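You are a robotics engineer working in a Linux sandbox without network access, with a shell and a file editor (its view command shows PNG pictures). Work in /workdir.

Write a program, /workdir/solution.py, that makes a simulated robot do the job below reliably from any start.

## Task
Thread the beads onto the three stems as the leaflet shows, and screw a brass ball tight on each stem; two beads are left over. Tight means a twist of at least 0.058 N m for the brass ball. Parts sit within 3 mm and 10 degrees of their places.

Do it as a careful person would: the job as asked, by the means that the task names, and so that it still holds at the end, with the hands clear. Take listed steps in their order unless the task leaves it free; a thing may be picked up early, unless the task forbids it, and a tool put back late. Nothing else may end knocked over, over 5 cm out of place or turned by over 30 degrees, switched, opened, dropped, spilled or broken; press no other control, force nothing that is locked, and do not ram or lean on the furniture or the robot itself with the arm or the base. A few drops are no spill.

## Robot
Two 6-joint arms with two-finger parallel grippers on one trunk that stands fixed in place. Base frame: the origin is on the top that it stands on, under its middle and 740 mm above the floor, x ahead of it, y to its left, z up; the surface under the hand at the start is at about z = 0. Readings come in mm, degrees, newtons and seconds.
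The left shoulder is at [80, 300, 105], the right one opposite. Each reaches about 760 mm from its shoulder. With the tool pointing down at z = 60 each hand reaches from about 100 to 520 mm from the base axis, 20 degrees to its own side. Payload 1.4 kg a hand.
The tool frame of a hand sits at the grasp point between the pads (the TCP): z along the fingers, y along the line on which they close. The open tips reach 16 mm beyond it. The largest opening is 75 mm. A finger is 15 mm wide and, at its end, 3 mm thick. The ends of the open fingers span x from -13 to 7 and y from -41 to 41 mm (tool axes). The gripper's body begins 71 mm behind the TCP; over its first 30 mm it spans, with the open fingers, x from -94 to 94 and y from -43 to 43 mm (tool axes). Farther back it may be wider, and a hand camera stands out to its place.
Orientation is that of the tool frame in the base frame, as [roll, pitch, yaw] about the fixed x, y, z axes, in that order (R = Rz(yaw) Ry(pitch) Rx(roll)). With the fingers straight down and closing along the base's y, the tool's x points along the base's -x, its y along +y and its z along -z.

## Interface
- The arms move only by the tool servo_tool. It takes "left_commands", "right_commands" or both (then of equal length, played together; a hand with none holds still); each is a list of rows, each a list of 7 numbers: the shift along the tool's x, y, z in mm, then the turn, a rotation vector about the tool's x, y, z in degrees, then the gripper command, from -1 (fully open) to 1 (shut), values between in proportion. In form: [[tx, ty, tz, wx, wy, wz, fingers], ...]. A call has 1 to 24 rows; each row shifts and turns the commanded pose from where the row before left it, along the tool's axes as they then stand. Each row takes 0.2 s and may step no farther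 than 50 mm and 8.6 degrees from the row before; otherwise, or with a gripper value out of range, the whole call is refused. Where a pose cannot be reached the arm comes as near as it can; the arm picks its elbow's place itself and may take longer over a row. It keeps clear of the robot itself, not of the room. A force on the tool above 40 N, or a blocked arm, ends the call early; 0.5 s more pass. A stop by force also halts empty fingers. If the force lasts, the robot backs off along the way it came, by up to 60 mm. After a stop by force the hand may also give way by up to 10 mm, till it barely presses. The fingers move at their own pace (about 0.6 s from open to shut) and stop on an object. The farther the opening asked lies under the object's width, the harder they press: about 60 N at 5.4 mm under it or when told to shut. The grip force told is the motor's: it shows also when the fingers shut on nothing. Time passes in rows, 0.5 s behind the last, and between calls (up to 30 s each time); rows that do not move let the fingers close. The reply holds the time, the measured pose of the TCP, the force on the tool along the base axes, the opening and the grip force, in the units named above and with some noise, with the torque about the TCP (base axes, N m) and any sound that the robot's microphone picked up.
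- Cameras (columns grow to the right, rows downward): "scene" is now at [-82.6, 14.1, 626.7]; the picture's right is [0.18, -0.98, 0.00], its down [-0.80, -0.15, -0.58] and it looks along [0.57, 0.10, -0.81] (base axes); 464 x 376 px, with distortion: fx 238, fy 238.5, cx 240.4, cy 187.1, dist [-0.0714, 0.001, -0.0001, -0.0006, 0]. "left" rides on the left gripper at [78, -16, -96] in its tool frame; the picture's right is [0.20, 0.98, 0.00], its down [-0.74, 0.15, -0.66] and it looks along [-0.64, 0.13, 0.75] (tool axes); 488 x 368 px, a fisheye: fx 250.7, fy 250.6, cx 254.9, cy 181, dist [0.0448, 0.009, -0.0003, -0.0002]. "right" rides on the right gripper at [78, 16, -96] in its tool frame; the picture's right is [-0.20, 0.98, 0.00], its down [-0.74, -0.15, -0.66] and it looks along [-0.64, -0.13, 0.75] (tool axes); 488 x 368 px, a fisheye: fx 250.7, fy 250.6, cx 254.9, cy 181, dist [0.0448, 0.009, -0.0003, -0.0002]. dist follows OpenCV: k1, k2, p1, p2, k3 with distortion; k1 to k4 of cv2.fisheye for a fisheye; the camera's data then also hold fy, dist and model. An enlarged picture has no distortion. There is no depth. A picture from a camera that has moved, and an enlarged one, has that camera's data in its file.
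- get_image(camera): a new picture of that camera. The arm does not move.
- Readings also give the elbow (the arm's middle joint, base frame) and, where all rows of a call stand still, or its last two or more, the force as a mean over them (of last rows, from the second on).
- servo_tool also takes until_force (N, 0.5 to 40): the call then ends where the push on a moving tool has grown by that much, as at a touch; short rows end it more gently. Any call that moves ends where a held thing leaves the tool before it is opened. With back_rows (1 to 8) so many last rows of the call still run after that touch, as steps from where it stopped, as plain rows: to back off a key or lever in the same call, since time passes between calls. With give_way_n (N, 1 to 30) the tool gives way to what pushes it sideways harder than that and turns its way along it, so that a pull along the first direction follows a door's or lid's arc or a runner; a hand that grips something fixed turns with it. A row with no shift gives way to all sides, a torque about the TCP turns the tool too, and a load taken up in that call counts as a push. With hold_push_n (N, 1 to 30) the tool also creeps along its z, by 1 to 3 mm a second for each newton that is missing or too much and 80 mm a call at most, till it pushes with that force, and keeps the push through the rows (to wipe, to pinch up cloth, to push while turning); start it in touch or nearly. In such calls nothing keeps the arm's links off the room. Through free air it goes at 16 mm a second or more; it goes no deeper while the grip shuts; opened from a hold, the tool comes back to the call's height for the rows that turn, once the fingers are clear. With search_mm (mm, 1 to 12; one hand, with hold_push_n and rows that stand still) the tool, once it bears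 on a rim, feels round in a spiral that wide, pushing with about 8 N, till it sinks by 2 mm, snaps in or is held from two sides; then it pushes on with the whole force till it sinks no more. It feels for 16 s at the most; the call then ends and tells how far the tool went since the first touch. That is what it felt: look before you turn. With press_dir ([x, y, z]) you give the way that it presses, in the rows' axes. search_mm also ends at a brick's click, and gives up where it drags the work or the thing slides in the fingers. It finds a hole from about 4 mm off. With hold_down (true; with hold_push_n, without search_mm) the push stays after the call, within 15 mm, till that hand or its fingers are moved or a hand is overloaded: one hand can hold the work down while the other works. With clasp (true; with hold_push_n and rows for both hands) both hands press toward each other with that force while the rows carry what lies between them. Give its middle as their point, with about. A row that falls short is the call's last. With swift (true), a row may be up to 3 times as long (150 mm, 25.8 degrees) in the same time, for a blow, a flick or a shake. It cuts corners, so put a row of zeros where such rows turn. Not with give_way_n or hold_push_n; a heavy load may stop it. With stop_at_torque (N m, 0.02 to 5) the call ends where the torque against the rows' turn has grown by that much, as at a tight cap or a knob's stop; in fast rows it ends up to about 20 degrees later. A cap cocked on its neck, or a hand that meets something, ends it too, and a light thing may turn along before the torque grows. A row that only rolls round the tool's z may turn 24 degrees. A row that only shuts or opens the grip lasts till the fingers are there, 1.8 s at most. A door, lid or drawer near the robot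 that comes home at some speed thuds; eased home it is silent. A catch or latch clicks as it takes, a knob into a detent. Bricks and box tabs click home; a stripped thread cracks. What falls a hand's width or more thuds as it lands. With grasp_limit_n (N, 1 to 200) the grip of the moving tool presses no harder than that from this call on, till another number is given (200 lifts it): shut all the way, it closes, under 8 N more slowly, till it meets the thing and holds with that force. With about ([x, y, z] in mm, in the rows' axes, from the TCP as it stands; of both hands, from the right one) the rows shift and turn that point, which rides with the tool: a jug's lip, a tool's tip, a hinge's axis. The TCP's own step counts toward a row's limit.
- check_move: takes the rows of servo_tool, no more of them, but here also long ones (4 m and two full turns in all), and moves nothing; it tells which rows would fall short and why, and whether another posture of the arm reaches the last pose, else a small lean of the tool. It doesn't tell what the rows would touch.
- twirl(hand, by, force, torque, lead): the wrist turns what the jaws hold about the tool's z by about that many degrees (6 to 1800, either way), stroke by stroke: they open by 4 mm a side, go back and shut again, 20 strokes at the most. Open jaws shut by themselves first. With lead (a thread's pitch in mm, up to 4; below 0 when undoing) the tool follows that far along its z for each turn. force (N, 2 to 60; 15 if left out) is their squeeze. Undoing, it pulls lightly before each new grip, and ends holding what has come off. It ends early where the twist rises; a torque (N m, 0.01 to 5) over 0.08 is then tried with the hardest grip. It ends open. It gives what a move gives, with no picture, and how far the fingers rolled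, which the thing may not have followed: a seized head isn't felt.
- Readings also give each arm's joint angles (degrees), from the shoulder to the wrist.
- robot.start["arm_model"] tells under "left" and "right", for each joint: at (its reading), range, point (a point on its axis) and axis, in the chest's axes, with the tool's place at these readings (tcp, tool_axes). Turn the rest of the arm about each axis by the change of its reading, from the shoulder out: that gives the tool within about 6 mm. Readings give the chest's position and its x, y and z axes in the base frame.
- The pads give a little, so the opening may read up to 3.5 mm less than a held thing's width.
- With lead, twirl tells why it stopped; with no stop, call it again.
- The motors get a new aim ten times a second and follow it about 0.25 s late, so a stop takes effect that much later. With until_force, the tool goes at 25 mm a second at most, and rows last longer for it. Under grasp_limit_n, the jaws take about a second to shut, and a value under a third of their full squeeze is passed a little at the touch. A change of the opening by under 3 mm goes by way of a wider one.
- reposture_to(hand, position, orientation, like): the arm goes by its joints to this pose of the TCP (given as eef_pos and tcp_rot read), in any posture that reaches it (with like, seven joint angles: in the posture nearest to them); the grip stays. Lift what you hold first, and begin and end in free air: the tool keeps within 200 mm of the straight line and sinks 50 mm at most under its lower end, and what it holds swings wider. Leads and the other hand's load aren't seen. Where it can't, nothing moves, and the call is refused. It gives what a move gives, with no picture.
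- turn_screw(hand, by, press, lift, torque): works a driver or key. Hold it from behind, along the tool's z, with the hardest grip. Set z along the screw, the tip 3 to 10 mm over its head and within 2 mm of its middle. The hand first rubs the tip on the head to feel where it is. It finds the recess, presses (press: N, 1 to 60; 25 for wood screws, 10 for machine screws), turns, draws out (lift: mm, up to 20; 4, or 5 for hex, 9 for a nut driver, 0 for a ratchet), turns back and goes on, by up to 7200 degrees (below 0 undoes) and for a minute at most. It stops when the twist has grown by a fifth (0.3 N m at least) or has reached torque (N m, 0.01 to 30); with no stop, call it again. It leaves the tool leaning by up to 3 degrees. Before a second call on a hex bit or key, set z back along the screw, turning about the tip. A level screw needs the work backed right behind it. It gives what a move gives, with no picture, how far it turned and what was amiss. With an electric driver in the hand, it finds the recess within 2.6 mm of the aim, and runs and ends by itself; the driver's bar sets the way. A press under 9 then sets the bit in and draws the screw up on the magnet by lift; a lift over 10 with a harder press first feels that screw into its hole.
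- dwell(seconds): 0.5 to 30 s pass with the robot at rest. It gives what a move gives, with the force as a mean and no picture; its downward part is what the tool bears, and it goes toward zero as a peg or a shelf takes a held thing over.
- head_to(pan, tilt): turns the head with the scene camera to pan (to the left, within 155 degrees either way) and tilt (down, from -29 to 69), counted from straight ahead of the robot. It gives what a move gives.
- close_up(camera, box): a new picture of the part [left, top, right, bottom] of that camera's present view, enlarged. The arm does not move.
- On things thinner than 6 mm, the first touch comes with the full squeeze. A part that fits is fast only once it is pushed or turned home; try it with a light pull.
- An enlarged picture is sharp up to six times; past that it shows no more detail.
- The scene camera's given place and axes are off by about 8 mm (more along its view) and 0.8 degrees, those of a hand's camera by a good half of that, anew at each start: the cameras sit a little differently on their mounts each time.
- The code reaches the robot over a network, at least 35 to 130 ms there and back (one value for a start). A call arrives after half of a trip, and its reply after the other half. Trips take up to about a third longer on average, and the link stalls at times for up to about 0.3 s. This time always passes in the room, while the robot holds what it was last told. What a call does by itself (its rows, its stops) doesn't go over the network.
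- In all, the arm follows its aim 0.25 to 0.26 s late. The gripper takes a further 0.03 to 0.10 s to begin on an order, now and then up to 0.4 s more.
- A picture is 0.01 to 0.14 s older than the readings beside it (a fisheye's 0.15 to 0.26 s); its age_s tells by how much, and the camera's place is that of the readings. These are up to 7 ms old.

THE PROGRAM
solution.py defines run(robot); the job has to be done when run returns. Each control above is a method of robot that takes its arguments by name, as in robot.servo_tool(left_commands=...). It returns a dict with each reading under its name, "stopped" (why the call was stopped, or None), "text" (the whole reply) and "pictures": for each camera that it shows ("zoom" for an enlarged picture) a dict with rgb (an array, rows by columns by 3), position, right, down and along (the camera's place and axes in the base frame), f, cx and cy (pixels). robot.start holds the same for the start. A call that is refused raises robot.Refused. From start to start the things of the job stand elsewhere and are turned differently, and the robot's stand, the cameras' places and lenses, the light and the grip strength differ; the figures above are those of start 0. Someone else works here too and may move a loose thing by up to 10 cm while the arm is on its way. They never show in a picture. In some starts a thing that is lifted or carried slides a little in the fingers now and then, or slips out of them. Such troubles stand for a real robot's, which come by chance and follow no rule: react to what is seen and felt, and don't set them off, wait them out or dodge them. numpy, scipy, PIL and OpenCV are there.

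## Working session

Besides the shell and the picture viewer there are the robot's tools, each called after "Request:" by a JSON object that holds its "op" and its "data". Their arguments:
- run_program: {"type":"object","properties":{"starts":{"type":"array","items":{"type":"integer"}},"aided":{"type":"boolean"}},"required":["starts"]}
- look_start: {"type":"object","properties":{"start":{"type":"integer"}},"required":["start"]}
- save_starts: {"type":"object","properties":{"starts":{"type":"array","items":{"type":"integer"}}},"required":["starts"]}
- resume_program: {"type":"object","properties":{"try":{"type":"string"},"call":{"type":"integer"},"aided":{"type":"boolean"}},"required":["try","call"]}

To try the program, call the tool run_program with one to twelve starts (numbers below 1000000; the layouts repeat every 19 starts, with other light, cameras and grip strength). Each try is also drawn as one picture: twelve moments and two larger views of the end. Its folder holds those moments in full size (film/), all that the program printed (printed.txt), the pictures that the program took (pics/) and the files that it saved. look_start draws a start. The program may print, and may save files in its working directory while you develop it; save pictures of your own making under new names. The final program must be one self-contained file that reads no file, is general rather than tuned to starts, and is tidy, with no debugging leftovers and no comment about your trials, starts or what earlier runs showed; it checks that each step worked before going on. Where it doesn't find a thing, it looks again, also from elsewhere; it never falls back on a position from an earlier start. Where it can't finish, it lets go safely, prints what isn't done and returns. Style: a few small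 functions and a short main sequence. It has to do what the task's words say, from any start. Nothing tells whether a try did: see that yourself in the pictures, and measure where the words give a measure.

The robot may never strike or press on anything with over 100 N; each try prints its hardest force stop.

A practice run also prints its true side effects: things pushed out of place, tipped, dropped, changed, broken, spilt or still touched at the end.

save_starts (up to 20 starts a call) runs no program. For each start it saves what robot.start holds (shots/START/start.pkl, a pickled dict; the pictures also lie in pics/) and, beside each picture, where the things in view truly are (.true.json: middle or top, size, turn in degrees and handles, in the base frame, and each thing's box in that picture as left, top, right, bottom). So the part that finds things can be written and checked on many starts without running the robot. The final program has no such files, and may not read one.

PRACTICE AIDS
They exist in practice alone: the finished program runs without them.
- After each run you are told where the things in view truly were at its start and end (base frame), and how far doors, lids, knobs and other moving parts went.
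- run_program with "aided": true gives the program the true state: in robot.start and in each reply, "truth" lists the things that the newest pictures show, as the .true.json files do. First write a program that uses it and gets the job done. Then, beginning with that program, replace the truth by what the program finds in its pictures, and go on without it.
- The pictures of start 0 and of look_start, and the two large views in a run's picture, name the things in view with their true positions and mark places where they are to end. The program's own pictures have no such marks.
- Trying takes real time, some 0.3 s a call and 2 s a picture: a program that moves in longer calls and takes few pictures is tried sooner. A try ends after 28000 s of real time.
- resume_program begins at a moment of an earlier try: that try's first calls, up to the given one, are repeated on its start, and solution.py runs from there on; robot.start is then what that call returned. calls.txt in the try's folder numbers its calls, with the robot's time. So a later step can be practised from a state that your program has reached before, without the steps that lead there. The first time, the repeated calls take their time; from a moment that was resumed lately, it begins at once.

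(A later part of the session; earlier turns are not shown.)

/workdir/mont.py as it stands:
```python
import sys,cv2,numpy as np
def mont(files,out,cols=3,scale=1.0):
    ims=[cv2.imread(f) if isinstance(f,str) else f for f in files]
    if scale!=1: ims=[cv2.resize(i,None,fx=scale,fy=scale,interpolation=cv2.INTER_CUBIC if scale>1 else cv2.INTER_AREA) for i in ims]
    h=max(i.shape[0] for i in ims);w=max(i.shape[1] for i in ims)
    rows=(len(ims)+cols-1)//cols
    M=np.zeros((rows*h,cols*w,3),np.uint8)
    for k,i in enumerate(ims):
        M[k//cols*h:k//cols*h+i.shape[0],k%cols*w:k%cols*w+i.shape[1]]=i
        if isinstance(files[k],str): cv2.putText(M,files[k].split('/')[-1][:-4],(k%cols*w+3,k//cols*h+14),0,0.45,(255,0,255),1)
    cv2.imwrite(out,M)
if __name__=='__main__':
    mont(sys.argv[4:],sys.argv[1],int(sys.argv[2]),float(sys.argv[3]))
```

```bash
cd /workdir && export OMP_NUM_THREADS=1 OPENBLAS_NUM_THREADS=1 && cmp solution.py final_v2.py && echo same; cat keep.sh endm.sh; sh keep.sh; sh endm.sh 045; for s in runs/045_start*; do echo "$s: $(cat $s/printed.txt | tr '\n' '|')"; done; ls -la v/a.png
```

```text
same
for r in runs/*/; do r=${r%/}; if [ -d $r/pics ] && [ ! -d $r/kept ]; then cp -al $r/pics $r/kept; fi; done
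fs=""
for r in runs/$1_start*; do f=$(ls $r/kept | grep _zoom.png | sort -n | tail -2 | head -1); fs="$fs $r/kept/$f"; done; echo $fs; python3 mont.py v/a.png 4 0.6 $fs
runs/045_start361/kept/1003_zoom.png runs/045_start362/kept/1104_zoom.png runs/045_start363/kept/1009_zoom.png runs/045_start364/kept/1211_zoom.png runs/045_start365/kept/995_zoom.png runs/045_start366/kept/1280_zoom.png runs/045_start367/kept/1094_zoom.png runs/045_start368/kept/1050_zoom.png runs/045_start369/kept/944_zoom.png runs/045_start370/kept/1030_zoom.png runs/045_start371/kept/1121_zoom.png runs/045_start372/kept/1011_zoom.png
runs/045_start361: 
runs/045_start362: 
runs/045_start363: 
runs/045_start364: 
runs/045_start365: 
runs/045_start366: 
runs/045_start367: 
runs/045_start368: 
runs/045_start369: 
runs/045_start370: 
runs/045_start371: Setback: there is no way to take the red double-cone|
runs/045_start372: 
-rw-r--r-- 1 agent agent 1329890 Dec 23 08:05 v/a.png
```

View /workdir/v/a.png

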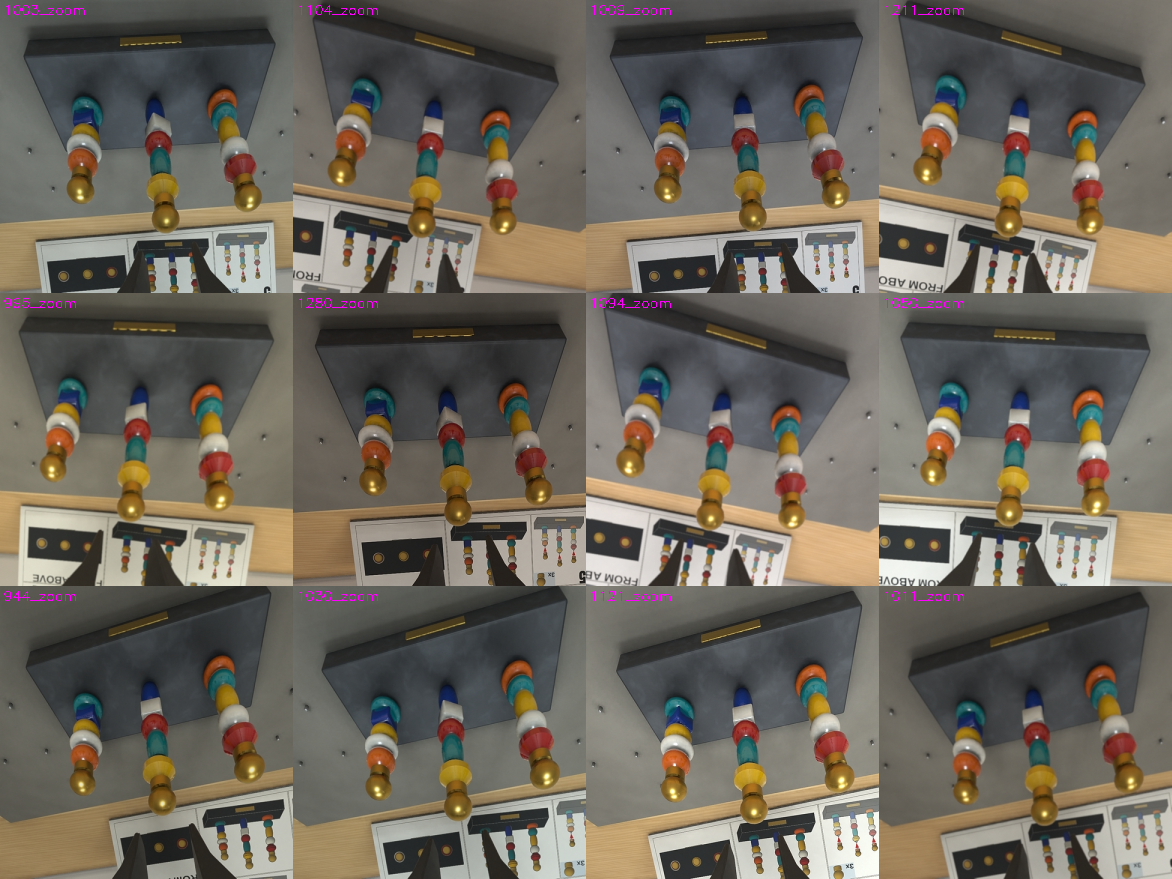

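```bash
cd /workdir && cmp solution.py final_v2.py && echo "identical to the tested file"; head -22 solution.py; grep -n -i -E "DEV|truth|open\(|pickle|imwrite|trial|earlier run|start [0-9]" solution.py; grep -n "print(" solution.py; grep -h -v -E "servo_tool$|close_up$|check_move$|reposture_to$|get_image$|head_to$" runs/045_start*/calls.txt | cut -d' ' -f4- | sort | uniq -c | sort -rn | head
```

```text
identical to the tested file
import contextlib
import functools
import itertools
from collections import namedtuple

import cv2
import numpy as np
from numpy.linalg import inv, norm
from scipy.optimize import linear_sum_assignment
from scipy.spatial.distance import cdist
from scipy.spatial.transform import Rotation

X, Y, UP = np.eye(3)


# ---------------------------------------------------------------- geometry

def unit(v):
    return v / np.maximum(norm(v, axis=-1, keepdims=True), 1e-9)


def turn(degrees):
1627:            print("Setback:", why)
1648:        print("Not done: the", *kind, "is not", "tight on" if step is tighten else "on", "the", ("left", "middle", "right")[stem], "stem")
```

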